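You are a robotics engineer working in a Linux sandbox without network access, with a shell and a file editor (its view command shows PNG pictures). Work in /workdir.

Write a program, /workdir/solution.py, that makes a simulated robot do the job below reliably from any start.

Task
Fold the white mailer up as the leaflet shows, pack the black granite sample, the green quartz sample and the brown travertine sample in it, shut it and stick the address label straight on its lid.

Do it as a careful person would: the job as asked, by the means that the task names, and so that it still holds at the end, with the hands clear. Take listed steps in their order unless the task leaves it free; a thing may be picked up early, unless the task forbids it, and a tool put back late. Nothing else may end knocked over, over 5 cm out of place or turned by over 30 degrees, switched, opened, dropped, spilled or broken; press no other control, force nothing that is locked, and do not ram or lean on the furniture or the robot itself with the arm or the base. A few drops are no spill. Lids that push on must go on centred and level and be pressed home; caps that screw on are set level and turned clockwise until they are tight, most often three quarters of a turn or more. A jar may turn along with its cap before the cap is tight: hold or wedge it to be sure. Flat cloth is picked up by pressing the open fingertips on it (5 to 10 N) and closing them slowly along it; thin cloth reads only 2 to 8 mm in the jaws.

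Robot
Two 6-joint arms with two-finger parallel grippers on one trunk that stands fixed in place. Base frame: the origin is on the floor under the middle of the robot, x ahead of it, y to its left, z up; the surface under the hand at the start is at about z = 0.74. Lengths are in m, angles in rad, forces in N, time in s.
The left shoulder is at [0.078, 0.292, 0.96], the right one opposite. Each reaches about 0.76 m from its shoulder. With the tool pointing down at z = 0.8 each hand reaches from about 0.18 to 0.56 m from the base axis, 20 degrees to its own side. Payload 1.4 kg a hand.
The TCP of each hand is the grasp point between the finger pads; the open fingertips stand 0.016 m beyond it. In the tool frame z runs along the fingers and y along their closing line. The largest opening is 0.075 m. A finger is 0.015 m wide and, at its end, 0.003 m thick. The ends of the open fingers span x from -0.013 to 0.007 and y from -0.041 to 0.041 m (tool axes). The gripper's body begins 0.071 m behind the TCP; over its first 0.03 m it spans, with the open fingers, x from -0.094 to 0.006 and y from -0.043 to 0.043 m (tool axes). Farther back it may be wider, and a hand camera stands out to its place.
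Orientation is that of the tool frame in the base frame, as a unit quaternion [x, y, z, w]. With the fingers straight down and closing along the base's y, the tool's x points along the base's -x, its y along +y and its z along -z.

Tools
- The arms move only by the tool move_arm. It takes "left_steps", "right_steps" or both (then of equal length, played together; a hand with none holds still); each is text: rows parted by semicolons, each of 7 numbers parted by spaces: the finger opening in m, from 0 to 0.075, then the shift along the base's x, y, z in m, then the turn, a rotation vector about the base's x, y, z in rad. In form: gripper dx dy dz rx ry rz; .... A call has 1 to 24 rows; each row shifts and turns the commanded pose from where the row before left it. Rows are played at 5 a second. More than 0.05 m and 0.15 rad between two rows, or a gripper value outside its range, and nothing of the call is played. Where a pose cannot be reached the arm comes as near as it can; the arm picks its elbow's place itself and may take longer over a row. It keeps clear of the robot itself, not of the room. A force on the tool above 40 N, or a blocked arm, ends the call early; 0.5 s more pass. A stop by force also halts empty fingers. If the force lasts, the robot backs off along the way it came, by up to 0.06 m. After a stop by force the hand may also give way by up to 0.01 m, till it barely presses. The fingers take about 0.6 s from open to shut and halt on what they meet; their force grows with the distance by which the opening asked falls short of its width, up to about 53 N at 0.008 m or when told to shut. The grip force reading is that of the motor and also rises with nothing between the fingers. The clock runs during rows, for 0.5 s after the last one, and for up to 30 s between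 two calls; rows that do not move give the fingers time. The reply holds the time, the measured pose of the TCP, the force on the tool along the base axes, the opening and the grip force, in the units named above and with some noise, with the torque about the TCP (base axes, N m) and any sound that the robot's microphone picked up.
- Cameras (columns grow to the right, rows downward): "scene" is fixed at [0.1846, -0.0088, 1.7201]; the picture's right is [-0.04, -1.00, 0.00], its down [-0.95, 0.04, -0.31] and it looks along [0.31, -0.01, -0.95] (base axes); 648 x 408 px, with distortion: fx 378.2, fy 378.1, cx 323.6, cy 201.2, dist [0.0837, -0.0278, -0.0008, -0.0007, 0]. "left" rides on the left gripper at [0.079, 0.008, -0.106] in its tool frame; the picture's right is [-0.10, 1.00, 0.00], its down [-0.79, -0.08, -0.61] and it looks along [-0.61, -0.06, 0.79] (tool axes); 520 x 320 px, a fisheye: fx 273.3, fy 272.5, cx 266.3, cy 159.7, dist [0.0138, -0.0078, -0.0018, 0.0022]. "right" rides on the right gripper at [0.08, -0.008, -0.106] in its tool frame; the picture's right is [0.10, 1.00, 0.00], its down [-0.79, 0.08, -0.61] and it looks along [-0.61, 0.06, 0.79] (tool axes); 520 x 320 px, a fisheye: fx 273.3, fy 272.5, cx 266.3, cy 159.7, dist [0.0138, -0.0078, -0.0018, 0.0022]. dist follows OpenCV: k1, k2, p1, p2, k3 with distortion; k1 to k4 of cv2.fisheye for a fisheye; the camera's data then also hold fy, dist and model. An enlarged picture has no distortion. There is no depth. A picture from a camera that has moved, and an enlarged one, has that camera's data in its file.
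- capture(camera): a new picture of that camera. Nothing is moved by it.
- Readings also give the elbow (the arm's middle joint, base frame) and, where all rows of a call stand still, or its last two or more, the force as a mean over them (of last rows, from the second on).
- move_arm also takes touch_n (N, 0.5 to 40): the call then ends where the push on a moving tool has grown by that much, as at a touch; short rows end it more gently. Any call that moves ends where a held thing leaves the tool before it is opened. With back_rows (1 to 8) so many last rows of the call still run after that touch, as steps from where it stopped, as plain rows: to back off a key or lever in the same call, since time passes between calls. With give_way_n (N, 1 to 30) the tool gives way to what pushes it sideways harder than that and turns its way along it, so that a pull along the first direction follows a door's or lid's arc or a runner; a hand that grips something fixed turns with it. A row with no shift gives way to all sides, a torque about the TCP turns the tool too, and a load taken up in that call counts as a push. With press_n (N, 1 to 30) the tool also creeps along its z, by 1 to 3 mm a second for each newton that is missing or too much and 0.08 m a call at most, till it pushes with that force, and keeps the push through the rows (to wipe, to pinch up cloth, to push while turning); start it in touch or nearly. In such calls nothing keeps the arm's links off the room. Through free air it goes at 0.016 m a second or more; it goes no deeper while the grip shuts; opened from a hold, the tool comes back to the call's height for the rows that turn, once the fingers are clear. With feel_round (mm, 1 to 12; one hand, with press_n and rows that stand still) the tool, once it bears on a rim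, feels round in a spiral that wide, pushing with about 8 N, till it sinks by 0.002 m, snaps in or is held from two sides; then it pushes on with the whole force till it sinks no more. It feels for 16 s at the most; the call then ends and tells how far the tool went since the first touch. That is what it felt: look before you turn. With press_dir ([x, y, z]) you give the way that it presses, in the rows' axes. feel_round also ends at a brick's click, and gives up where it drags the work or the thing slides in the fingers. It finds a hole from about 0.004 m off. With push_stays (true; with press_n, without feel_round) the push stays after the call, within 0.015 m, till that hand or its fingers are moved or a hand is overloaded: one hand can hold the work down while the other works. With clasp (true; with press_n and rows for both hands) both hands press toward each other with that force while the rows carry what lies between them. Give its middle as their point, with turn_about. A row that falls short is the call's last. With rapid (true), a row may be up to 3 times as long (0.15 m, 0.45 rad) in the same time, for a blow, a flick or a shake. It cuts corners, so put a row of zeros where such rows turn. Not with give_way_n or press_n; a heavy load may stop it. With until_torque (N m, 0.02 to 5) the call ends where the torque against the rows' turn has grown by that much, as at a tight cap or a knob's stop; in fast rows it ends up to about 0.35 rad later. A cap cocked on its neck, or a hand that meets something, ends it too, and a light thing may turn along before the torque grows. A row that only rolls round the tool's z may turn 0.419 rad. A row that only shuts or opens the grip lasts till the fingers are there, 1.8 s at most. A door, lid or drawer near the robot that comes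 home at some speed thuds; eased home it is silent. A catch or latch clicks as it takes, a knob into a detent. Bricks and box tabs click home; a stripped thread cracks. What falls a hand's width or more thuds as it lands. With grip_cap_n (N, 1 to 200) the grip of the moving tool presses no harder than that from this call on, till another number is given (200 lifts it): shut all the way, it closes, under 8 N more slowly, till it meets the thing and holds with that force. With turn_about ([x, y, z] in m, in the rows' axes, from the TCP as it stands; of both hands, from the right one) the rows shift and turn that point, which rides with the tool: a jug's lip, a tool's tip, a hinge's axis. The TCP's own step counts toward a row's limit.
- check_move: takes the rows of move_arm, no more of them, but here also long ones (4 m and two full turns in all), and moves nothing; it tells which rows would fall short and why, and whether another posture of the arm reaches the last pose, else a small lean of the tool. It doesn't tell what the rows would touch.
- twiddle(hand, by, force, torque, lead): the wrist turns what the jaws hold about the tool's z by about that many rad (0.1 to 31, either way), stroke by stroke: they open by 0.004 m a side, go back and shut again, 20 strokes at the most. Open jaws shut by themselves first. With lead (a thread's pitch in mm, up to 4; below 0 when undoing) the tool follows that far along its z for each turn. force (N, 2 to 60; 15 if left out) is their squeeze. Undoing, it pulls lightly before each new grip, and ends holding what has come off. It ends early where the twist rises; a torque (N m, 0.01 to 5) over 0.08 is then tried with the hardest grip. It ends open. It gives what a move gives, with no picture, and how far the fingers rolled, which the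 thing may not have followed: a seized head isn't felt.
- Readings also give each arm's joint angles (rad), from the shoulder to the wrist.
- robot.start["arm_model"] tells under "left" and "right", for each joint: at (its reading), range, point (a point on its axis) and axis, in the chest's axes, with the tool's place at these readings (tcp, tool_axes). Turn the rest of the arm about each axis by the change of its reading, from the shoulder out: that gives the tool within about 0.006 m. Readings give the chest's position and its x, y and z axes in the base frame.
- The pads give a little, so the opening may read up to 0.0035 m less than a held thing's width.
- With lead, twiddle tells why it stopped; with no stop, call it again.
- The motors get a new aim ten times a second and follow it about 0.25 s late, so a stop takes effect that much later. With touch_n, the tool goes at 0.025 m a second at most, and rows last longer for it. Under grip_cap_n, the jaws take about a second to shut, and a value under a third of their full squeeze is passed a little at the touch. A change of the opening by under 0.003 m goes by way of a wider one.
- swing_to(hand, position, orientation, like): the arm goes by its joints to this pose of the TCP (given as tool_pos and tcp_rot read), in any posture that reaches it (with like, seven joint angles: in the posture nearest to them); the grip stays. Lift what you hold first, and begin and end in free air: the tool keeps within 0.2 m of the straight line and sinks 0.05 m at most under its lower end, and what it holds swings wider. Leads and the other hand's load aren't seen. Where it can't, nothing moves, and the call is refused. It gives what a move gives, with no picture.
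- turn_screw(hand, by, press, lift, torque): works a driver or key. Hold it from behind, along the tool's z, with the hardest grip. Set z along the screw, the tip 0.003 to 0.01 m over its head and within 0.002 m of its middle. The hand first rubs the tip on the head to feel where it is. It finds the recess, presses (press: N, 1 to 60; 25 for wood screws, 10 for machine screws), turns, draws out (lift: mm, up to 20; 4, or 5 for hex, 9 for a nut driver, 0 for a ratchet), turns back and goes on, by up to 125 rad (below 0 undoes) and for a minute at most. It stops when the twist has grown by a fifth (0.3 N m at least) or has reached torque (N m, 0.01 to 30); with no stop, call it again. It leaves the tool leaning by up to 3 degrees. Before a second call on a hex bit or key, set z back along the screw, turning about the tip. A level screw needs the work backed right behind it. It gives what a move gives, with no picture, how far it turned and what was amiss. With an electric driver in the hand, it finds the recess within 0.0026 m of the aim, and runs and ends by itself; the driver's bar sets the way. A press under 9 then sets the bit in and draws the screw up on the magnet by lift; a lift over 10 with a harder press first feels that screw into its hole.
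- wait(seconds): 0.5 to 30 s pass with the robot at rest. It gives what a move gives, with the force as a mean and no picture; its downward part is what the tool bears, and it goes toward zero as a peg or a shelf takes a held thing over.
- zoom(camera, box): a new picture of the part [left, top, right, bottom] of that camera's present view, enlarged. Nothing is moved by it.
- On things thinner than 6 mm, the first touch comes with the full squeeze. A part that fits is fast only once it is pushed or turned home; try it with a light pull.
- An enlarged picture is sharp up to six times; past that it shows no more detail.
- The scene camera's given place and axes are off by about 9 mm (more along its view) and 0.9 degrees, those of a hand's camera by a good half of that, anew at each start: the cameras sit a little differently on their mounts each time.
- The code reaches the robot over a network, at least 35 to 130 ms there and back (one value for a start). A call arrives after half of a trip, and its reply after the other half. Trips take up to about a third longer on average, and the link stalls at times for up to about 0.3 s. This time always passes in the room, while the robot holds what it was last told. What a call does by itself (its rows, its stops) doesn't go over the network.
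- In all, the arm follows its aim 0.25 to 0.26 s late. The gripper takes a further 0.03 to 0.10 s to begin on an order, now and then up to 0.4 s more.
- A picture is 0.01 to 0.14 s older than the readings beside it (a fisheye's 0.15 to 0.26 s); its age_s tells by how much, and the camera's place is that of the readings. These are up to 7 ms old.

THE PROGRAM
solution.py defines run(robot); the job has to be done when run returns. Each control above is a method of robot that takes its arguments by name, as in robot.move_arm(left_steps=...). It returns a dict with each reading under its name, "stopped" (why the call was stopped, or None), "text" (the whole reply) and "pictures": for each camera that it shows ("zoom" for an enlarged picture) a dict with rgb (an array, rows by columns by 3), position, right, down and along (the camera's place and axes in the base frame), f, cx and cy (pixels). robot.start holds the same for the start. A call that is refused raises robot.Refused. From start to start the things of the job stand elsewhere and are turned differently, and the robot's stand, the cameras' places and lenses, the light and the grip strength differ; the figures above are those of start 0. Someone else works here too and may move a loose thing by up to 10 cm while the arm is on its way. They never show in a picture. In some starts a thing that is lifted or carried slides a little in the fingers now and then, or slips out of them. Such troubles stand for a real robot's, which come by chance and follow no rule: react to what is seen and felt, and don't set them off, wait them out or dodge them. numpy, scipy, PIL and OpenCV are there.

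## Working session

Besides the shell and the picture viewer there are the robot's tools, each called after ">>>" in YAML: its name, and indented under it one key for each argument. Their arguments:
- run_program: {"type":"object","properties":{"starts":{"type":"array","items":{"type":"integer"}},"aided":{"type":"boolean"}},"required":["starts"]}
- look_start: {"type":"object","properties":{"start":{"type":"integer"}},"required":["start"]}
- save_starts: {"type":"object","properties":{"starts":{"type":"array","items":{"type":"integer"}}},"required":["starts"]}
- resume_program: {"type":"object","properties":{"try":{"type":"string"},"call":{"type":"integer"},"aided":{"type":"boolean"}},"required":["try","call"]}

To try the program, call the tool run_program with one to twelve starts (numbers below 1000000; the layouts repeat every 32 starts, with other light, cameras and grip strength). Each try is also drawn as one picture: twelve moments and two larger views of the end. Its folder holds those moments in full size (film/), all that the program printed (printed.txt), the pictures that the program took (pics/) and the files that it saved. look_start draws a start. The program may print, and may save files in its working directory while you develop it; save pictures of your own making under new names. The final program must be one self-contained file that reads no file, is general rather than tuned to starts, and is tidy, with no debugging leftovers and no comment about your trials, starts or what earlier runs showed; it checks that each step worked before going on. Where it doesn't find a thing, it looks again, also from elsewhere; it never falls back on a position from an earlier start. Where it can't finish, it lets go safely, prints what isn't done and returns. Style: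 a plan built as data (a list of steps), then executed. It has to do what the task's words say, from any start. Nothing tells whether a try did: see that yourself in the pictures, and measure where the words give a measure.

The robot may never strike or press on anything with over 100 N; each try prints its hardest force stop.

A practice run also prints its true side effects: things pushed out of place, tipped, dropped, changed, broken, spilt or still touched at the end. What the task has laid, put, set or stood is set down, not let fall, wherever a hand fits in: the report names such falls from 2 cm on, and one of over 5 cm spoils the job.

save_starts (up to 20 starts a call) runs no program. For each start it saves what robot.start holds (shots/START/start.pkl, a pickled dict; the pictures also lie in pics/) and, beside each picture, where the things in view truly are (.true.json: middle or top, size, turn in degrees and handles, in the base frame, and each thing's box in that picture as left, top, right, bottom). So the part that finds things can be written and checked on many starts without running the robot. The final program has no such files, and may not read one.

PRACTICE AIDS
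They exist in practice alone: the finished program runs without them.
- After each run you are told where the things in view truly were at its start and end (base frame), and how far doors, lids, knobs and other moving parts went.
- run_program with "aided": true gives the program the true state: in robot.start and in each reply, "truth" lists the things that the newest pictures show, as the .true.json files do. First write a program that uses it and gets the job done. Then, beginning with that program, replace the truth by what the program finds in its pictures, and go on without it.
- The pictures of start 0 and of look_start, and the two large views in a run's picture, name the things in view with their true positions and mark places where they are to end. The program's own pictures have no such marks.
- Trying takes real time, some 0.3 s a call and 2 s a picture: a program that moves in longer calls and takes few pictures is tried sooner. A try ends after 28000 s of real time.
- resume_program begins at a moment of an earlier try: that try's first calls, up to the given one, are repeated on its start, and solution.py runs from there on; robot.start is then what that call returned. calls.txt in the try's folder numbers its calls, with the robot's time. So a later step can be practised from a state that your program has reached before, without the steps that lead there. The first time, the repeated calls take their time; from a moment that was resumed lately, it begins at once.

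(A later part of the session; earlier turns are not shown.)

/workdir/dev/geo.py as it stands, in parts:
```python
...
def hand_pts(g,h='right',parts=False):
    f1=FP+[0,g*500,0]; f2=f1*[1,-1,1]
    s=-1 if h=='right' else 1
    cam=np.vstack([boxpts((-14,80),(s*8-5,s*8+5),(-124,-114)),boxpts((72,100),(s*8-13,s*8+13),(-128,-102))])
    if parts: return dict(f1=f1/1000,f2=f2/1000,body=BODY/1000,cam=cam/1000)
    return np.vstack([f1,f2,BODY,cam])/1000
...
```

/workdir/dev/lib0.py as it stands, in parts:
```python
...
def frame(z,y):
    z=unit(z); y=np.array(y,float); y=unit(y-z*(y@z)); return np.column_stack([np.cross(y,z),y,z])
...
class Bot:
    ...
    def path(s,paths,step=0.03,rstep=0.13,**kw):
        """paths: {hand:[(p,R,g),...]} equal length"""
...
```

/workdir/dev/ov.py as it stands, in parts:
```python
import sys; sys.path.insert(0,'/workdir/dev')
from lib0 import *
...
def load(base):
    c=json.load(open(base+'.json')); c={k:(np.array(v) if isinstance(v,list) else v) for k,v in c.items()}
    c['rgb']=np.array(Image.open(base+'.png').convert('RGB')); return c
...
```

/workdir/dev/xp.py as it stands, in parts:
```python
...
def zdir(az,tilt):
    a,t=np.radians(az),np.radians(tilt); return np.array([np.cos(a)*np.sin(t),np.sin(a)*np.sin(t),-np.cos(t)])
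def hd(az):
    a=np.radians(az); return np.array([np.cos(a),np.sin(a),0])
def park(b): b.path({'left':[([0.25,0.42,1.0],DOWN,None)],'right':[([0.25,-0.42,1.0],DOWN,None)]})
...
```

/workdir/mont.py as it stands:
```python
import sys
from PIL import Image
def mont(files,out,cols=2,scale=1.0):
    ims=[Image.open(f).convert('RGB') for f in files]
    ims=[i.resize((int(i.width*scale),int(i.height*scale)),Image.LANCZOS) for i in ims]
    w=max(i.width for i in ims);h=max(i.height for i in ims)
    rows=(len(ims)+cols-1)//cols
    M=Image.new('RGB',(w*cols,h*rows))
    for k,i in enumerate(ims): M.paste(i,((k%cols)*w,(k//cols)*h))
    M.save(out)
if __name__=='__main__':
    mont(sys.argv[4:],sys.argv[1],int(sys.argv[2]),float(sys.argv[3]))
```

>>> run_program:
  starts: [12]
  aided: true

```text
start 12: the program ran to its end; ended at 59 s after 40 calls; force stops 0; side effects: sample box is still touched; sample box right inner is still touched; picture: runs/023_start12/film.png
truly, at the start (base frame, m): white mailer middle [0.388, -0.075, 0.741], turned -77.0 degrees; black granite sample middle [0.343, 0.238, 0.748], turned 100.0 degrees; white mailer inside top [0.392, -0.074, 0.743], turned -77.0 degrees; green quartz sample middle [0.49, 0.26, 0.748], turned -29.0 degrees; brown travertine sample middle [0.6, 0.201, 0.748], turned 55.0 degrees; address label middle [0.621, -0.328, 0.8], turned -96.0 degrees; white mailer front wall middle [0.299, -0.095, 0.741], turned to -0.0 degrees (shut 90.0, open 0.0); white mailer left inner wall middle [0.342, 0.122, 0.741], turned to 0.0 degrees (shut 90.0, open 0.0); white mailer left wall top middle [0.351, 0.083, 0.741], turned to 0.0 degrees (shut 90.0, open 0.0); white mailer right front ear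 middle [0.323, -0.197, 0.741], turned to -0.0 degrees (shut 90.0, open 0.0); white mailer left front ear middle [0.277, 0.006, 0.741], turned to -0.0 degrees (shut 90.0, open 0.0); white mailer left outer wall middle [0.361, 0.043, 0.741], turned to -0.0 degrees (shut 90.0, open 0.0); white mailer right outer wall middle [0.415, -0.193, 0.741], turned to -0.0 degrees (shut 90.0, open 0.0); white mailer left back ear middle [0.452, 0.047, 0.741], turned to 0.0 degrees (shut 90.0, open 0.0); white mailer back wall middle [0.477, -0.054, 0.741], turned to -0.0 degrees (shut 90.0, open 0.0); white mailer right wall top middle [0.424, -0.233, 0.741], turned to 0.0 degrees (shut 90.0, open 0.0)
truly, at the end (base frame, m): white mailer middle [0.389, -0.083, 0.741], turned -76.0 degrees; black granite sample middle [0.343, 0.238, 0.748], turned 100.0 degrees; white mailer inside top [0.393, -0.082, 0.743], turned -76.0 degrees; green quartz sample middle [0.49, 0.26, 0.748], turned -29.0 degrees; brown travertine sample middle [0.6, 0.201, 0.748], turned 55.0 degrees; address label middle [0.621, -0.328, 0.8], turned -96.0 degrees; white mailer right inner wall middle [0.437, -0.276, 0.767], turned to 4.4 degrees (shut 90.0, open 0.0); white mailer right wall top middle [0.428, -0.239, 0.754], turned to 4.9 degrees (shut 90.0, open 0.0); white mailer back wall middle [0.478, -0.061, 0.741], turned to 0.0 degrees (shut 90.0, open 0.0); white mailer front wall middle [0.301, -0.105, 0.742], turned to 0.2 degrees (shut 90.0, open 0.0); white mailer right outer wall middle [0.418, -0.2, 0.748], turned to 9.2 degrees (shut 90.0, open 0.0); white mailer right back ear middle [0.502, -0.162, 0.742], turned to 0.1 degrees (shut 90.0, open 0.0); white mailer right front ear middle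 [0.327, -0.206, 0.742], turned to 0.1 degrees (shut 90.0, open 0.0); white mailer left outer wall middle [0.36, 0.033, 0.75], turned to 12.3 degrees (shut 90.0, open 0.0); white mailer left back ear middle [0.451, 0.04, 0.742], turned to 0.0 degrees (shut 90.0, open 0.0); white mailer left front ear middle [0.276, -0.004, 0.742], turned to 0.0 degrees (shut 90.0, open 0.0)
truly, parts that move: white mailer front wall turns from 90 (shut) to 0 (open) degrees: -0 at the start, -0 to 0.2 on the way, 0.2 at the end; white mailer left inner wall turns from 90 (shut) to 0 (open) degrees: 0 at the start, -45.6 to 7 on the way, -15.2 at the end; white mailer left wall top turns from 90 (shut) to 0 (open) degrees: 0 at the start, -21.3 to 6.6 on the way, -4.4 at the end; white mailer right front ear turns from 90 (shut) to 0 (open) degrees: -0 at the start, -0 to 0.1 on the way, 0.1 at the end; white mailer left front ear turns from 90 (shut) to 0 (open) degrees: -0 at the start, -0 to -0 on the way, 0 at the end; white mailer left outer wall turns from 90 (shut) to 0 (open) degrees: -0 at the start, -0 to 36 on the way, 12.3 at the end; white mailer right outer wall turns from 90 (shut) to 0 (open) degrees: -0 at the start, -0 to 11.9 on the way, 9.2 at the end; white mailer left back ear turns from 90 (shut) to 0 (open) degrees: 0 at the start, 0 to 0 on the way, 0 at the end
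```

```bash
cd /workdir; R=$(ls -d runs/* | tail -1); echo $R; cat $R/log.txt; python3 mont.py /tmp/m.png 3 0.7 $R/pics/*zoom.png
```

```text
runs/023_start12
    t=0 box 388 -75 741 y-77 t0 
STOP stopped in row 2 (right hand): the force on the tool changed by as muc
hold R p (379.9 -50.4 755.3) e (-1.2 -0.3 -3.1) r1.3 F (2 -6 21) g0.0
--- left [-237.3, 0, 0]
STOP stopped in row 2 (left hand): the force on the tool changed by as much
touch L p (328.3 138.4 759.1) e (0.0 0.0 0.0) r0.0 F (-0 0 2) g69.9
z0 -0.7
(20, -1, 6, -4, 10) L p (330.2 117.2 757.0) e (-5.5 13.8 -1.1) r4.0 F (-1 7 2) g70.5
    t=16 box 388 -75 741 y-77 t0 
(23, 30, 6, -4, 10) L p (331.2 114.2 786.6) e (-5.1 13.8 -2.5) r3.9 F (-1 4 -1) g70.2
    t=18 box 388 -75 741 y-77 t0 LIW=6 LOW=5 LWT=6
(23, 30, 25, -4, 10) L p (329.6 122.1 792.3) e (-4.9 13.7 -6.1) r4.6 F (3 3 -0) g70.5
    t=19 box 388 -75 741 y-77 t0 LIW=6 LOW=3 LWT=7
(23, 30, 45, -4, 0) L p (333.1 133.2 793.4) e (-4.9 13.3 -12.2) r5.6 F (-1 9 2) g70.5
    t=21 box 388 -75 741 y-77 t0 LIW=7 LWT=6
(35, 25, 50, 0, 0) L p (330.5 132.3 778.7) e (-8.4 21.5 -22.7) r8.8 F (-1 17 2) g71.0
    t=22 box 388 -76 741 y-77 t0 
(50, 20, 50, 0, 0) L p (335.7 105.6 784.8) e (-6.6 9.4 -11.6) r4.5 F (-4 4 1) g70.2
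    t=24 box 390 -84 741 y-76 t0 LIW=-44 LOW=35 LWT=-21
   end t=26 box 390 -84 741 y-76 t0 LIW=-15 LOW=12 LWT=-4
STOP stopped in row 2 (left hand): the force on the tool changed by as much
hold L p (392.6 -108.0 756.2) e (-1.2 0.4 -5.0) r1.3 F (-1 8 20) g0.0
--- right [237.3, 0, 0]
STOP stopped in row 2 (right hand): the force on the tool changed by as muc
touch R p (433.6 -299.1 759.2) e (0.0 0.0 0.0) r0.0 F (2 0 1) g69.9
z0 -0.6
(20, -1, 6, -4, 10) R p (428.7 -279.9 757.7) e (5.4 -14.2 -0.5) r4.0 F (3 -6 0) g70.5
    t=44 box 389 -83 741 y-76 t0 LOW=12
(23, 30, 6, -4, 10) R p (427.9 -276.7 787.1) e (5.3 -13.9 -2.1) r4.3 F (2 -4 0) g70.5
    t=46 box 389 -83 741 y-76 t0 LOW=12 RIW=7 ROW=3 RWT=8
(23, 30, 8, 30, 10) R p (422.5 -280.7 783.3) e (7.5 -14.6 -1.3) r4.5 F (1 -5 -0) g70.5
    t=48 box 389 -83 741 y-76 t0 LOW=12 RIW=8 ROW=2 RWT=8
(23, 30, 8, 30, -10) R p (432.6 -275.6 785.2) e (6.9 -16.8 -0.1) r5.3 F (0 -7 0) g70.5
    t=50 box 389 -83 741 y-76 t0 LOW=12 RIW=11 RWT=11
(23, 30, 25, 0, -10, 6) R p (446.7 -274.6 794.2) e (-0.1 -9.4 -3.8) r2.9 F (-5 -2 2) g70.2
    t=53 box 389 -83 741 y-76 t0 LOW=12 RIW=9 ROW=6 RWT=10
(23, 30, 45, 0, 0, 6) R p (443.3 -280.2 802.1) e (-0.1 -3.8 -3.4) r1.7 F (-4 -0 1) g70.2
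    t=54 box 389 -83 741 y-76 t0 LOW=12 RIW=8 ROW=7 RWT=9
(35, 25, 50, 0, 0, 6) R p (442.2 -269.5 798.1) e (0.9 -1.6 -3.4) r1.2 F (-3 0 -0) g70.2
    t=56 box 389 -83 741 y-76 t0 LOW=12 RIW=6 ROW=11 RWT=7
(50, 20, 50, 0, 0, 6) R p (437.5 -254.4 792.3) e (-0.2 -1.1 -4.2) r1.0 F (4 -2 -2) g70.2
    t=57 box 389 -83 741 y-76 t0 LOW=12 RIW=6 ROW=12 RWT=7
   | right hand out of reach, approached as far as the arm can: row 3 (row 3: joint 4 at its end (1 is at the shoulder); short by 0.018 m and 0.0 rad)
```

```bash
cd /workdir
cat > solution.py <<'E'
import sys; sys.path.insert(0,'/workdir/dev')
from xp import *
def run(robot):
    sys.stdout=open('log.txt','w')
    b=Bot(robot); park(b)
    h='right'; p0,R0=b.cmd[h]; first=True
    def ok(p,R):
        nonlocal first
        q=np.array([0.36,p[1]*0.5-0.1,0.86])
        rows='0.0 %f %f %f %f %f %f;0.0 %f %f %f 0 0 0'%(*(q-p0),*rv(R@R0.T),*(np.array(p)-q))
        t=robot.check_move(right_steps=rows)['text']
        return t
    for name,R in (('vert',DOWN),('lean45x',frame(zdir(0,45),[1,0,0])),('lean45az45',frame(zdir(45,45),hd(45)))):
        for y in (0,-0.1,-0.2,-0.3):
            print(name,y,ok([0.15,y,0.78],R).replace('\n',' ')[:330])
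E
```

```text
(no output)
```

>>> run_program:
  starts: [12]

```text
start 12: the program ran to its end; ended at 4 s after 13 calls; force stops 0; side effects: none; picture: runs/024_start12/film.png
truly, at the start (base frame, m): white mailer middle [0.388, -0.075, 0.741], turned -77.0 degrees; black granite sample middle [0.343, 0.238, 0.748], turned 100.0 degrees; white mailer inside top [0.392, -0.074, 0.743], turned -77.0 degrees; green quartz sample middle [0.49, 0.26, 0.748], turned -29.0 degrees; brown travertine sample middle [0.6, 0.201, 0.748], turned 55.0 degrees; address label middle [0.621, -0.328, 0.8], turned -96.0 degrees; white mailer front wall middle [0.299, -0.095, 0.741], turned to -0.0 degrees (shut 90.0, open 0.0); white mailer left inner wall middle [0.342, 0.122, 0.741], turned to 0.0 degrees (shut 90.0, open 0.0); white mailer left wall top middle [0.351, 0.083, 0.741], turned to 0.0 degrees (shut 90.0, open 0.0); white mailer right front ear middle [0.323, -0.197, 0.741], turned to -0.0 degrees (shut 90.0, open 0.0); white mailer left front ear middle [0.277, 0.006, 0.741], turned to -0.0 degrees (shut 90.0, open 0.0); white mailer left outer wall middle [0.361, 0.043, 0.741], turned to -0.0 degrees (shut 90.0, open 0.0); white mailer right outer wall middle [0.415, -0.193, 0.741], turned to -0.0 degrees (shut 90.0, open 0.0); white mailer left back ear middle [0.452, 0.047, 0.741], turned to 0.0 degrees (shut 90.0, open 0.0); white mailer back wall middle [0.477, -0.054, 0.741], turned to -0.0 degrees (shut 90.0, open 0.0); white mailer right wall top middle [0.424, -0.233, 0.741], turned to 0.0 degrees (shut 90.0, open 0.0)
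truly, at the end (base frame, m): white mailer middle [0.388, -0.075, 0.741], turned -77.0 degrees; black granite sample middle [0.343, 0.238, 0.748], turned 100.0 degrees; white mailer inside top [0.392, -0.074, 0.743], turned -77.0 degrees; green quartz sample middle [0.49, 0.26, 0.748], turned -29.0 degrees; brown travertine sample middle [0.6, 0.201, 0.748], turned 55.0 degrees; address label middle [0.621, -0.328, 0.8], turned -96.0 degrees; white mailer right front ear middle [0.323, -0.197, 0.741], turned to -0.0 degrees (shut 90.0, open 0.0); white mailer right inner wall middle [0.433, -0.272, 0.741], turned to 0.0 degrees (shut 90.0, open 0.0); white mailer right wall top middle [0.424, -0.233, 0.741], turned to 0.0 degrees (shut 90.0, open 0.0); white mailer right outer wall middle [0.415, -0.193, 0.741], turned to -0.0 degrees (shut 90.0, open 0.0); white mailer left inner wall middle [0.342, 0.122, 0.741], turned to 0.0 degrees (shut 90.0, open 0.0); white mailer front wall middle [0.299, -0.095, 0.741], turned to -0.0 degrees (shut 90.0, open 0.0); white mailer left wall top middle [0.351, 0.083, 0.741], turned to 0.0 degrees (shut 90.0, open 0.0); white mailer right back ear middle [0.499, -0.156, 0.741], turned to 0.0 degrees (shut 90.0, open 0.0)
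truly, parts that move: white mailer front wall turns from 90 (shut) to 0 (open) degrees: -0 at the start, -0 to -0 on the way, -0 at the end; white mailer left inner wall turns from 90 (shut) to 0 (open) degrees: 0 at the start, 0 to 0 on the way, 0 at the end; white mailer left wall top turns from 90 (shut) to 0 (open) degrees: 0 at the start, 0 to 0 on the way, 0 at the end; white mailer right front ear turns from 90 (shut) to 0 (open) degrees: -0 at the start, -0 to -0 on the way, -0 at the end; white mailer left front ear turns from 90 (shut) to 0 (open) degrees: -0 at the start, -0 to -0 on the way, -0 at the end; white mailer left outer wall turns from 90 (shut) to 0 (open) degrees: -0 at the start, -0 to -0 on the way, -0 at the end; white mailer right outer wall turns from 90 (shut) to 0 (open) degrees: -0 at the start, -0 to -0 on the way, -0 at the end; white mailer left back ear turns from 90 (shut) to 0 (open) degrees: 0 at the start, 0 to 0 on the way, 0 at the end
```

```bash
cd /workdir; R=$(ls -d runs/* | tail -1); echo $R; cat $R/log.txt; python3 -c "
import pickle;s=pickle.load(open('shots/12/start.pkl','rb'));print(s['arm_model']['right']['range'],s['arm_model']['right']['point'])"
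```

```text
runs/024_start12
vert 0 right hand would fall short: row 2 (row 2: the arm would meet the robot's body; short by 0.026 m and 0.0 rad; no clear posture reaches the last pose from here)
vert -0.1 right hand would fall short: row 2 (row 2: the arm would meet the robot's body; short by 0.025 m and 0.0 rad; no clear posture reaches the last pose from here)
vert -0.2 right hand would fall short: row 2 (row 2: the arm would meet the robot's body; short by 0.024 m and 0.0 rad; no clear posture reaches the last pose from here)
vert -0.3 right hand would fall short: row 2 (row 2: the arm would meet the robot's body; short by 0.078 m and 0.0 rad; no clear posture reaches the last pose from here)
lean45x 0 right hand would fall short: row 1, 2 (row 1: joint 6 at its end (1 is at the shoulder); short by 0.008 m and 0.035 rad; no clear posture reaches the last pose from here)
lean45x -0.1 right hand would fall short: row 2 (row 2: joint 6 at its end (1 is at the shoulder); short by 0.195 m and 0.0 rad; no clear posture reaches the last pose from here)
lean45x -0.2 right hand would fall short: row 2 (row 2: joint 3 at its end (1 is at the shoulder); short by 0.161 m and 0.0 rad; no clear posture reaches the last pose from here)
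lean45x -0.3 right hand would fall short: row 2 (row 2: joint 3 at its end (1 is at the shoulder); short by 0.179 m and 0.0 rad; no clear posture reaches the last pose from here)
lean45az45 0 right hand would fall short: row 2 (row 2: the arm would meet the robot's body; short by 0.099 m and 0.0 rad; no clear posture reaches the last pose from here)
lean45az45 -0.1 right hand would fall short: row 2 (row 2: joint 3 at its end (1 is at the shoulder); short by 0.105 m and 0.0 rad; no clear posture reaches the last pose from here)
lean45az45 -0.2 right hand would fall short: row 2 (row 2: joint 3 at its end (1 is at the shoulder); short by 0.101 m and 0.0 rad; no clear posture reaches the last pose from here)
lean45az45 -0.3 right hand would fall short: row 2 (row 2: the arm would meet the robot's body; short by 0.104 m and 0.0 rad; no clear posture reaches the last pose from here)
[[-2.58309, 3.01942], [-1.53589, 2.05949], [0.0, 0.0], [0.03491, 3.05433], [-1.53589, 1.53589], [0.03491, 3.10669], [-2.05949, 2.05949]] [[0.06, -0.3, -0.0409], [0.0766, -0.2888, 0.0], [0.0766, -0.2888, 0.0], [0.1543, -0.2368, 0.2469], [0.3634, -0.0966, 0.2323], [0.3965, -0.0744, 0.1585], [0.3638, -0.0963, 0.123]]
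```

```bash
cd /workdir; python3 - <<'E'
import sys; sys.path.insert(0,'dev')
from xp import *
for s in (0,12):
  st=pickle.load(open(f'shots/{s}/start.pkl','rb'))
  for h in ('left','right'):
    k=Kin(st,h)
    p,R,P,A=k.fk(np.array([0,0,np.pi/2,np.pi/2*0,np.pi/2,0]))
    print(s,h,'p',p,'\nR',R.round(3).tolist(),'\nP',P.round(4).tolist(),'\nA',A.round(3).tolist(), k.lim.round(2).tolist())
E
```

```text
0 left p [0.5653 0.3001 1.2399] 
R [[0.0, -0.0, 1.0], [0.0, 1.0, 0.0], [-1.0, 0.0, 0.0]] 
P [[0.06, 0.3, 0.9191], [0.08, 0.3, 0.96], [0.08, 0.3, 1.224], [0.325, 0.3, 1.284], [0.3989, 0.3, 1.3235], [0.4343, 0.3, 1.2839]] 
A [[0.0, 0.0, -1.0], [-0.0, 1.0, 0.0], [-0.0, 1.0, 0.0], [-0.0, 1.0, -0.0], [0.0, 0.0, 1.0], [-1.0, -0.0, -0.0]] [[-2.58, 3.02], [-1.54, 2.06], [0.03, 3.05], [-1.54, 1.54], [0.03, 3.11], [-2.06, 2.06]]
0 right p [ 0.5653 -0.3001  1.24  ] 
R [[-0.0, 0.0, 1.0], [-0.0, 1.0, -0.0], [-1.0, -0.0, -0.0]] 
P [[0.06, -0.3, 0.9191], [0.0799, -0.3, 0.96], [0.08, -0.3, 1.224], [0.325, -0.3, 1.284], [0.399, -0.3001, 1.3235], [0.4343, -0.3001, 1.284]] 
A [[0.0, 0.0, 1.0], [0.0, 1.0, 0.0], [0.0, 1.0, -0.0], [0.0, 1.0, -0.0], [-0.0, -0.0, -1.0], [1.0, -0.0, -0.0]] [[-2.58, 3.02], [-1.54, 2.06], [0.03, 3.05], [-1.54, 1.54], [0.03, 3.11], [-2.06, 2.06]]
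12 left p [0.5654 0.3    1.2401] 
R [[-0.0, 0.0, 1.0], [-0.0, 1.0, -0.0], [-1.0, -0.0, -0.0]] 
P [[0.0601, 0.3001, 0.9192], [0.0802, 0.3, 0.9601], [0.0801, 0.3001, 1.2241], [0.3251, 0.3001, 1.2841], [0.3991, 0.3001, 1.3235], [0.4344, 0.3001, 1.284]] 
A [[0.0, 0.0, -1.0], [0.0, 1.0, 0.0], [0.0, 1.0, 0.0], [0.0, 1.0, 0.0], [-0.0, 0.0, 1.0], [-1.0, 0.0, 0.0]] [[-2.58, 3.02], [-1.54, 2.06], [0.03, 3.05], [-1.54, 1.54], [0.03, 3.11], [-2.06, 2.06]]
12 right p [ 0.5654 -0.2999  1.2401] 
R [[0.0, -0.0, 1.0], [0.0, 1.0, 0.0], [-1.0, 0.0, 0.0]] 
P [[0.0601, -0.2999, 0.9192], [0.0801, -0.2998, 0.9601], [0.0801, -0.2999, 1.2241], [0.3251, -0.2999, 1.2841], [0.399, -0.2999, 1.3236], [0.4344, -0.2999, 1.2841]] 
A [[0.0, 0.0, 1.0], [-0.0, 1.0, 0.0], [-0.0, 1.0, -0.0], [-0.0, 1.0, -0.0], [0.0, 0.0, -1.0], [1.0, 0.0, 0.0]] [[-2.58, 3.02], [-1.54, 2.06], [0.03, 3.05], [-1.54, 1.54], [0.03, 3.11], [-2.06, 2.06]]
```

```bash
mkdir -p /workdir/src; cd /workdir; cat > src/a_geom.py <<'E'
"""Folds the mailer, packs the three stone samples, shuts the lid and sticks the label on.

Lengths are in mm and angles in degrees; poses are 4 x 4 matrices.  A hand's pose is that of
the point between its fingertips.  The mailer's frame has u to the right and v toward the lid.
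"""
import cv2
import numpy as np
from scipy import ndimage, optimize
from scipy.spatial.transform import Rotation

L, R = "left", "right"
SIDE = {L: -1, R: 1}
OTHER = {L: R, R: L}
EX, EY, UP = np.eye(3)
TABLE = 740.0
CARD = 3.0
TIP = 16.0
WIDE = 75.0


# ---------------------------------------------------------------- geometry

def unit(v):
    v = np.asarray(v, float)
    return v / np.linalg.norm(v)


def shift(*d):
    T = np.eye(4)
    T[:3, 3] = d[0] if len(d) == 1 else d
    return T


def turn(axis, angle, about=(0, 0, 0)):
    T = np.eye(4)
    T[:3, :3] = Rotation.from_rotvec(unit(axis) * np.radians(angle)).as_matrix()
    T[:3, 3] = about - T[:3, :3] @ about
    return T


def frame(at, z, y):
    z = unit(z)
    y = unit(y - z * np.dot(y, z))
    T = shift(at)
    T[:3, :3] = np.column_stack([np.cross(y, z), y, z])
    return T


def inverse(T):
    return np.linalg.inv(T)


def apply(T, points):
    return np.asarray(points, float) @ T[:3, :3].T + T[:3, 3]


def rotvec(T):
    return np.degrees(Rotation.from_matrix(T[:3, :3]).as_rotvec())


def heading(angle):
    return np.array([np.cos(np.radians(angle)), np.sin(np.radians(angle)), 0.0])


def yaw_of(T):
    return np.degrees(np.arctan2(T[1, 0], T[0, 0]))


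def wrap(angle, period=360.0):
    return (angle + period / 2) % period - period / 2


def lying(x, y, yaw, z=TABLE + CARD / 2):
    return shift(x, y, z) @ turn(UP, yaw)


# ---------------------------------------------------------------- the mailer

def blank():
    """The panels of the flat blank: name -> (parent, point on the crease, way out, outline)."""
    def both(half):
        return half + [(-u, v) for u, v in half[::-1]]

    panels = {
        "base": (None, None, None, both([(83.2, -54), (83.2, 54)])),
        "front": ("base", (0, -54), (0, -1), both([(80.3, -128.5), (80.3, -54)])),
        "back": ("base", (0, 54), (0, 1), both([(80.3, 54), (80.3, 128.5)])),
        "lid": ("back", (0, 128.5), (0, 1), both([(72.3, 128.5), (72.3, 233)])),
        "flap": ("lid", (0, 233), (0, 1), both([(67.3, 233), (67.3, 279), (60.9, 294.6), (45.3, 301)])),
    }
    ear = [(80, 57), (129.3, 57), (129.3, 110.5), (104.5, 125), (80, 126)]
    wing = [(72.3, 130.3), (96, 136.6), (114, 149), (137.5, 175.5), (137.5, 203), (72.3, 225.5)]
    for side, s in SIDE.items():
        for name, parent, at, outline in (
                ("outer", "base", 83.2, [(83.2, -55.2), (158.2, -55.2), (158.2, 55.2), (83.2, 55.2)]),
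                ("top", side + " outer", 158.2, [(158.2, -51), (165, -51), (165, 51), (158.2, 51)]),
                ("inner", side + " top", 165, [(165, -51), (237.3, -48), (237.3, 48), (165, 51)]),
                ("back ear", "back", 80, ear),
                ("front ear", "front", 80, [(u, -v) for u, v in ear[::-1]]),
                ("wing", "lid", 72.3, wing)):
            panels[side + " " + name] = (parent, (s * at, 0), (s, 0), [(s * u, v) for u, v in outline[::s]])
    return panels


PANELS = blank()


class Mailer:
    """The pose of the mailer's base and the angle of each crease."""

    def __init__(self, pose, angles=None):
        self.pose = pose
        self.angles = dict(angles or {})

    def bent(self, angles):
        return Mailer(self.pose, {**self.angles, **angles})

    def at(self, pose):
        return Mailer(pose, self.angles)

    def panel(self, name):
        """The transform from the flat blank to where this panel is."""
        parent, point, out, _ = PANELS[name]
        if parent is None:
            return self.pose
        return self.panel(parent) @ turn(np.cross([*out, 0], UP), self.angles.get(name, 0.0), np.array([*point, 0.0]))

    def point(self, name, u, v, w=0.0):
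        return apply(self.panel(name), (u, v, w))

    def grip(self, name, u, v, way, flip=1):
        """A hand with the panel between its fingers, which point along `way` in the flat blank."""
        return self.panel(name) @ frame((u, v, 0), heading(way), flip * UP)
E
cat > dev/plan.py <<'E'
import sys,pickle,json
sys.path.insert(0,'/workdir/dev')
exec(open('/workdir/src/a_geom.py').read())
np.set_printoptions(precision=1,suppress=True,linewidth=200)
import geo as _g
from scipy.spatial import cKDTree
def ik(h,T):
    """returns margins(deg) dict-like array [j2,j3,j4,j5,j6], reach margin mm, capsule points"""
    W=apply(T,(-44,0,-166.3-16)); sy=300 if h==L else -300
    az=np.arctan2(W[1]-sy,W[0]-60); er=np.array([np.cos(az),np.sin(az),0]); et=np.array([-er[1],er[0],0])
    z=T[:3,2]; zt=z@et; q5=np.degrees(np.arcsin(np.clip(zt,-1,1)))
    best=None
    l=z-zt*et; l/=np.linalg.norm(l)+1e-9
    phi=np.arctan2(-l[2],l@er); n=np.sin(phi)*er+np.cos(phi)*UP
    q6=np.degrees(np.arctan2(np.cross(n,-T[:3,0])@z,-T[:3,0]@n))
    P4=W-74*l; S=np.array([60,sy,960.])+20*er
    r=(P4-S)@er; hh=P4[2]-960; D=np.hypot(r,hh); a,b=264,252.2
    reach=a+b-D; Dc=np.clip(D,30,a+b-0.01)
    q2=np.arctan2(r,hh)-np.arccos((a*a+Dc*Dc-b*b)/(2*a*Dc))
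    E=S+a*(np.sin(q2)*er+np.cos(q2)*UP)
    f=P4-E; fp=np.arctan2(-f[2],f@er)+np.arctan2(60,245)
    q3=fp-q2+np.pi/2; q4=phi-fp
    q=np.array([np.degrees(az),np.degrees(q2),np.degrees(q3),np.degrees(q4),q5,q6])
    m=min(118-q[1],q[1]+88,175-q[2],88-abs(q[3]),88-abs(q[4]),118-abs(q[5]),reach-8)
    return q,m,(S,E,P4,W,n)
_HP={}
def hand_cloud(h,g):
    k=(h,round(g))
    if k not in _HP:
        P=_g.hand_pts(g/1000,h,parts=True); P={n:v*1000-[0,0,16] for n,v in P.items()}
        _HP[k]=(np.vstack([P['f1'],P['f2']])[::2],np.vstack([P['body'],P['cam']]))
    return _HP[k]
def arm_spheres(h,T):
    q,m,(S,E,P4,W,n)=ik(h,T)
    C=[(E+(P4-E)*t,40) for t in np.linspace(0,0.85,6)]+[(P4,36),(W+n*40,35),(W,33)]+[(S+(E-S)*t,42) for t in (0.4,0.7)]
    return np.array([c for c,_ in C]),np.array([r for _,r in C],float)
_ED={}
for n,(_,_,_,o) in PANELS.items():
    o=np.array(o,float); d=np.roll(o,-1,0)-o; N=np.stack([d[:,1],-d[:,0]],1); N/=np.linalg.norm(N,axis=1)[:,None]
    if (N[0]@(o.mean(0)-o[0]))>0: N=-N
    _ED[n]=(N,(N*o).sum(1))
def pdist(M,name,P):
    Q=apply(inverse(M.panel(name)),P); N,c=_ED[name]
    o=(Q[:,:2]@N.T-c).max(1); w=np.abs(Q[:,2])-1.5
    return np.where(o>0,np.hypot(o,np.maximum(w,0)),w)
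def chest(P): return np.maximum(P[:,0]-168,P[:,2]-875)
def clear(h,T,g,M=None,skip=(),other=None):
    """dict of clearances"""
    F,B=hand_cloud(h,g); F=apply(T,F); B=apply(T,B); C,r=arm_spheres(h,T); q,m,_=ik(h,T)
    out={'joint':m,'table':min(B[:,2].min(),(C[:,2]-r).min())-TABLE,'ftable':F[:,2].min()-TABLE,'chest':min(chest(np.vstack([F,B])).min(),(chest(C[:-2])-r[:-2]).min())}
    if M is not None:
        bb=(1e9,'')
        for n in PANELS:
            d=min(pdist(M,n,B).min(),(pdist(M,n,C)-r).min())
            if n not in skip: d=min(d,pdist(M,n,F).min())
            if d<bb[0]: bb=(d,n)
        out['box']=bb[0]; out['which']=bb[1]
    if other is not None:
        h2,T2,g2=other; P2=apply(T2,np.vstack(hand_cloud(h2,g2))); C2,r2=arm_spheres(h2,T2); P1=np.vstack([F,B])
        t2=cKDTree(P2); t1=cKDTree(P1)
        out['other']=min(t2.query(P1[::3])[0].min(),(t2.query(C)[0]-r).min(),(t1.query(C2)[0]-r2).min(),(np.linalg.norm(C[:,None]-C2,axis=2)-r[:,None]-r2).min())
    return out
def fmt(c): return ' '.join('%s=%s'%(k,v if isinstance(v,str) else '%.0f'%v) for k,v in c.items())
def worst(cs):
    o={}
    for c in cs:
        for k,v in c.items():
            if k=='which': continue
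            if k not in o or v<o[k]:
                o[k]=v
                if k=='box': o['which']=c['which']
    return o
def box_low(M): return min(apply(M.panel(n),np.c_[np.array(o),np.zeros(len(o))])[:,2].min() for n,(_,_,_,o) in PANELS.items())-TABLE
def box_pts(M): return np.vstack([apply(M.panel(n),np.c_[np.array(o),np.zeros(len(o))]) for n,(_,_,_,o) in PANELS.items()])
def draw(M,hands,out='/tmp/d.png',views=((0,90),(180,20),(90,10)),size=420,c=(380,0,830),scale=0.55):
    ims=[]
    for az,el in views:
        e=np.cos(np.radians(el))*heading(az)+np.sin(np.radians(el))*UP; rt=np.cross(UP,heading(az)) if el<90 else -EY; up=np.cross(e,rt)
        im=np.full((size,size,3),255,np.uint8); px=lambda P:np.stack([size/2+(P-c)@rt*scale,size/2-(P-c)@up*scale],-1).astype(np.int32)
        cv2.polylines(im,[px(np.array([[200,-350,740],[900,-350,740],[900,350,740],[200,350,740.]]))],True,(0,150,200))
        for n,(_,_,_,o) in PANELS.items(): cv2.polylines(im,[px(apply(M.panel(n),np.c_[np.array(o),np.zeros(len(o))]))],True,(0,0,0),1,cv2.LINE_AA)
        for h,T,g in hands:
            col=(255,0,0) if h==L else (0,0,255)
            for p in px(apply(T,np.vstack(hand_cloud(h,g)))): cv2.circle(im,tuple(map(int,p)),0,col)
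            q,m,(S,E,P4,W,n)=ik(h,T); cv2.polylines(im,[px(np.array([S,E,P4,W]))],False,col,2)
        ims.append(im)
    im=np.hstack(ims)
    if out: cv2.imwrite(out,im)
    return im
E
python3 - <<'E'
import sys; sys.path.insert(0,'/workdir/dev')
from plan import *
import time
for h,T in ((L,frame((278.5,183.8,1022.6-16),-UP,EY)),(R,frame((317.7,-102.5,951.9-16),-UP,EY))):
    print(np.radians(ik(h,T)[0]).round(3).tolist())
M=Mailer(lying(400,0,-90)); t=time.time(); print(fmt(clear(L,T,30,M,other=(R,T,0))),time.time()-t)
E
```

```text
[-0.417, 0.068, 1.585, 1.488, 0.0, -0.417]
[0.58, 0.344, 1.532, 1.266, 0.0, 0.58]
joint=-28 table=224 ftable=196 chest=144 box=193 which=right front ear other=-72 0.00619053840637207
```

```bash
cd /workdir; cat > /tmp/p1.py <<'E'
import sys; sys.path.insert(0,'/workdir/dev')
from plan import *
res=[]
for x in (340,380,420):
 for y in (0,50):
  for yaw in (-120,-105,-90,-75,-60,-45):
   for way in (90,105,120,135):
    for flip in (1,-1):
     M=Mailer(lying(x,y,yaw))
     cs=[clear(R,M.bent({'front':a}).grip('front',25,-54-40,way,flip),3,M.bent({'front':a}),skip=('front','right front ear','left front ear')) for a in (70,90,120,152)]
     w=worst(cs); res.append((min(w['joint'],w['box']+5,w['chest']),x,y,yaw,way,flip,fmt(w)))
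res.sort(reverse=True)
for r in res[:25]: print(r[1:])
print()
for r in [r for r in res if r[3]==-90][:6]: print(r[1:])
for r in [r for r in res if r[3]==-75][:6]: print(r[1:])
E
python3 /tmp/p1.py
```

```text
(420, 50, -120, 120, -1, 'joint=22 table=8 ftable=18 chest=68 box=5 which=base')
(420, 0, -120, 120, -1, 'joint=23 table=8 ftable=18 chest=68 box=5 which=base')
(380, 50, -120, 120, -1, 'joint=22 table=8 ftable=18 chest=35 box=5 which=base')
(380, 0, -120, 120, -1, 'joint=22 table=8 ftable=18 chest=35 box=5 which=base')
(340, 50, -105, 120, -1, 'joint=19 table=8 ftable=18 chest=19 box=5 which=base')
(340, 0, -105, 120, -1, 'joint=14 table=8 ftable=18 chest=19 box=5 which=base')
(420, 50, -105, 135, -1, 'joint=18 table=2 ftable=17 chest=65 box=-1 which=base')
(420, 50, -120, 135, -1, 'joint=21 table=2 ftable=17 chest=50 box=-1 which=base')
(420, 0, -105, 135, -1, 'joint=19 table=2 ftable=17 chest=65 box=-1 which=base')
(420, 0, -120, 135, -1, 'joint=18 table=2 ftable=17 chest=50 box=-1 which=base')
(380, 50, -105, 135, -1, 'joint=17 table=2 ftable=17 chest=29 box=-1 which=base')
(380, 50, -120, 135, -1, 'joint=22 table=2 ftable=17 chest=21 box=-1 which=base')
(380, 0, -105, 135, -1, 'joint=18 table=2 ftable=17 chest=29 box=-1 which=base')
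(380, 0, -120, 135, -1, 'joint=19 table=2 ftable=17 chest=21 box=-1 which=base')
(340, 50, -90, 135, -1, 'joint=9 table=2 ftable=17 chest=16 box=-1 which=base')
(340, 50, -105, 135, -1, 'joint=18 table=2 ftable=17 chest=15 box=-1 which=base')
(340, 0, -105, 135, -1, 'joint=18 table=2 ftable=17 chest=15 box=-1 which=base')
(340, 0, -90, 135, -1, 'joint=3 table=2 ftable=17 chest=16 box=-1 which=base')
(340, 50, -120, 105, -1, 'joint=21 table=12 ftable=18 chest=2 box=9 which=back')
(340, 0, -120, 105, -1, 'joint=17 table=12 ftable=18 chest=2 box=9 which=back')
(380, 0, -120, 105, -1, 'joint=2 table=12 ftable=18 chest=36 box=9 which=back')
(340, 50, -120, 135, -1, 'joint=24 table=2 ftable=17 chest=1 box=-1 which=base')
(340, 0, -120, 135, -1, 'joint=20 table=2 ftable=17 chest=1 box=-1 which=base')
(380, 0, -105, 120, -1, 'joint=-3 table=8 ftable=18 chest=40 box=5 which=base')
(380, 0, -90, 135, 1, 'joint=-3 table=-27 ftable=9 chest=33 box=-1 which=base')

(340, 50, -90, 135, -1, 'joint=9 table=2 ftable=17 chest=16 box=-1 which=base')
(340, 0, -90, 135, -1, 'joint=3 table=2 ftable=17 chest=16 box=-1 which=base')
(380, 0, -90, 135, 1, 'joint=-3 table=-27 ftable=9 chest=33 box=-1 which=base')
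(340, 0, -90, 135, 1, 'joint=-8 table=-27 ftable=9 chest=15 box=-1 which=base')
(420, 50, -90, 135, 1, 'joint=-9 table=-27 ftable=9 chest=60 box=-1 which=base')
(420, 0, -90, 135, 1, 'joint=-10 table=-27 ftable=9 chest=61 box=-1 which=base')
(340, 0, -75, 135, 1, 'joint=-10 table=-27 ftable=9 chest=46 box=-1 which=base')
(340, 50, -75, 135, 1, 'joint=-12 table=-27 ftable=9 chest=46 box=-1 which=base')
(340, 0, -75, 120, 1, 'joint=-25 table=-13 ftable=18 chest=40 box=-1 which=right outer')
(380, 0, -75, 135, 1, 'joint=-29 table=-27 ftable=9 chest=82 box=-1 which=base')
(380, 50, -75, 135, 1, 'joint=-33 table=-27 ftable=9 chest=77 box=-1 which=base')
(340, 0, -75, 135, -1, 'joint=-34 table=2 ftable=17 chest=28 box=-1 which=base')
```

```bash
cd /workdir; python3 - <<'E'
import sys; sys.path.insert(0,'/workdir/dev')
from plan import *
import glob,collections
D=collections.defaultdict(list); ex={}
for s in range(16):
    T={}
    for f in glob.glob(f'shots/{s}/pics/*.true.json'):
        d=json.load(open(f))
        for t in (d if isinstance(d,list) else d['things']): T[t['name']]=t; ex[t['name']]=t
    m=T['white mailer']; B=inverse(lying(*(np.array(m['centre'][:2])*1000),m['yaw']))
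    for n,t in T.items():
        if 'mailer' in n and 'centre' in t: D[n].append(apply(B,np.array(t['centre'])*1000))
for n,v in D.items(): print(n,len(v),np.mean(v,0),ex[n].get('size'))
for n in ('white mailer','white mailer front wall','address label','label feeder','black granite sample'): print(ex.get(n))
print([n for n in ex if 'mailer' not in n])
E
```

```text
white mailer 16 [ 0.   0.  -0.5] [0.166, 0.108, 0.003]
white mailer right front ear 14 [103.9569 -90.3242  -0.5   ] None
white mailer right outer wall 14 [120.958   -0.0663  -0.5   ] None
white mailer right wall top 13 [161.9423  -0.1748  -0.5   ] None
white mailer front wall 14 [ -0.2904 -91.1995  -0.5   ] None
white mailer right inner wall 11 [201.9444  -0.1969  -0.5   ] None
white mailer right back ear 11 [104.0398  90.0194  -0.5   ] None
white mailer back wall 10 [ 0.2126 91.631  -0.5   ] None
white mailer left front ear 14 [-104.2708  -89.9373   -0.5   ] None
white mailer left outer wall 13 [-121.1396    0.2008   -0.5   ] None
white mailer right lid wing 5 [ 99.7122 180.6218  -0.5   ] None
white mailer left inner wall 11 [-202.1304    0.546    -0.5   ] None
white mailer left wall top 11 [-161.7633    0.2278   -0.5   ] None
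white mailer lid 2 [  0.4636 181.4274  -0.5   ] None
white mailer left back ear 4 [-103.7464   90.455    -0.5   ] None
white mailer left lid wing 2 [-98.1208 181.3192  -0.5   ] None
{'name': 'white mailer', 'centre': [0.539, -0.141, 0.741], 'size': [0.166, 0.108, 0.003], 'yaw': 36.0, 'tilt': 0, 'foot_top_z': [0.74, 0.743], 'box': [32, 175, 92, 231]}
{'name': 'white mailer front wall', 'centre': [0.381, -0.011, 0.741], 'moves': 'turns', 'axis': [0.38, 0.93, 0.0], 'pivot': [0.415, -0.025, 0.741], 'now': -0.0, 'shut_open': [90.0, 0.0], 'box': [-34, 112, 25, 166]}
{'name': 'address label', 'centre': [0.583, -0.346, 0.8], 'size': [0.056, 0.08, 0.0], 'yaw': -93.0, 'tilt': 0, 'foot_top_z': [0.8, 0.801], 'box': [8, 220, 32, 241]}
{'name': 'label feeder', 'centre': [0.53, -0.276, 0.77], 'size': [0.068, 0.101, 0.06], 'yaw': -105.0, 'tilt': 0, 'foot_top_z': [0.74, 0.8], 'box': [-16, 207, 25, 254]}
{'name': 'black granite sample', 'centre': [0.397, 0.21, 0.748], 'size': [0.045, 0.06, 0.016], 'yaw': -18.0, 'tilt': 0, 'foot_top_z': [0.74, 0.756], 'box': [124, 124, 163, 156]}
['black granite sample', 'green quartz sample', 'brown travertine sample', 'address label', 'label feeder']
```

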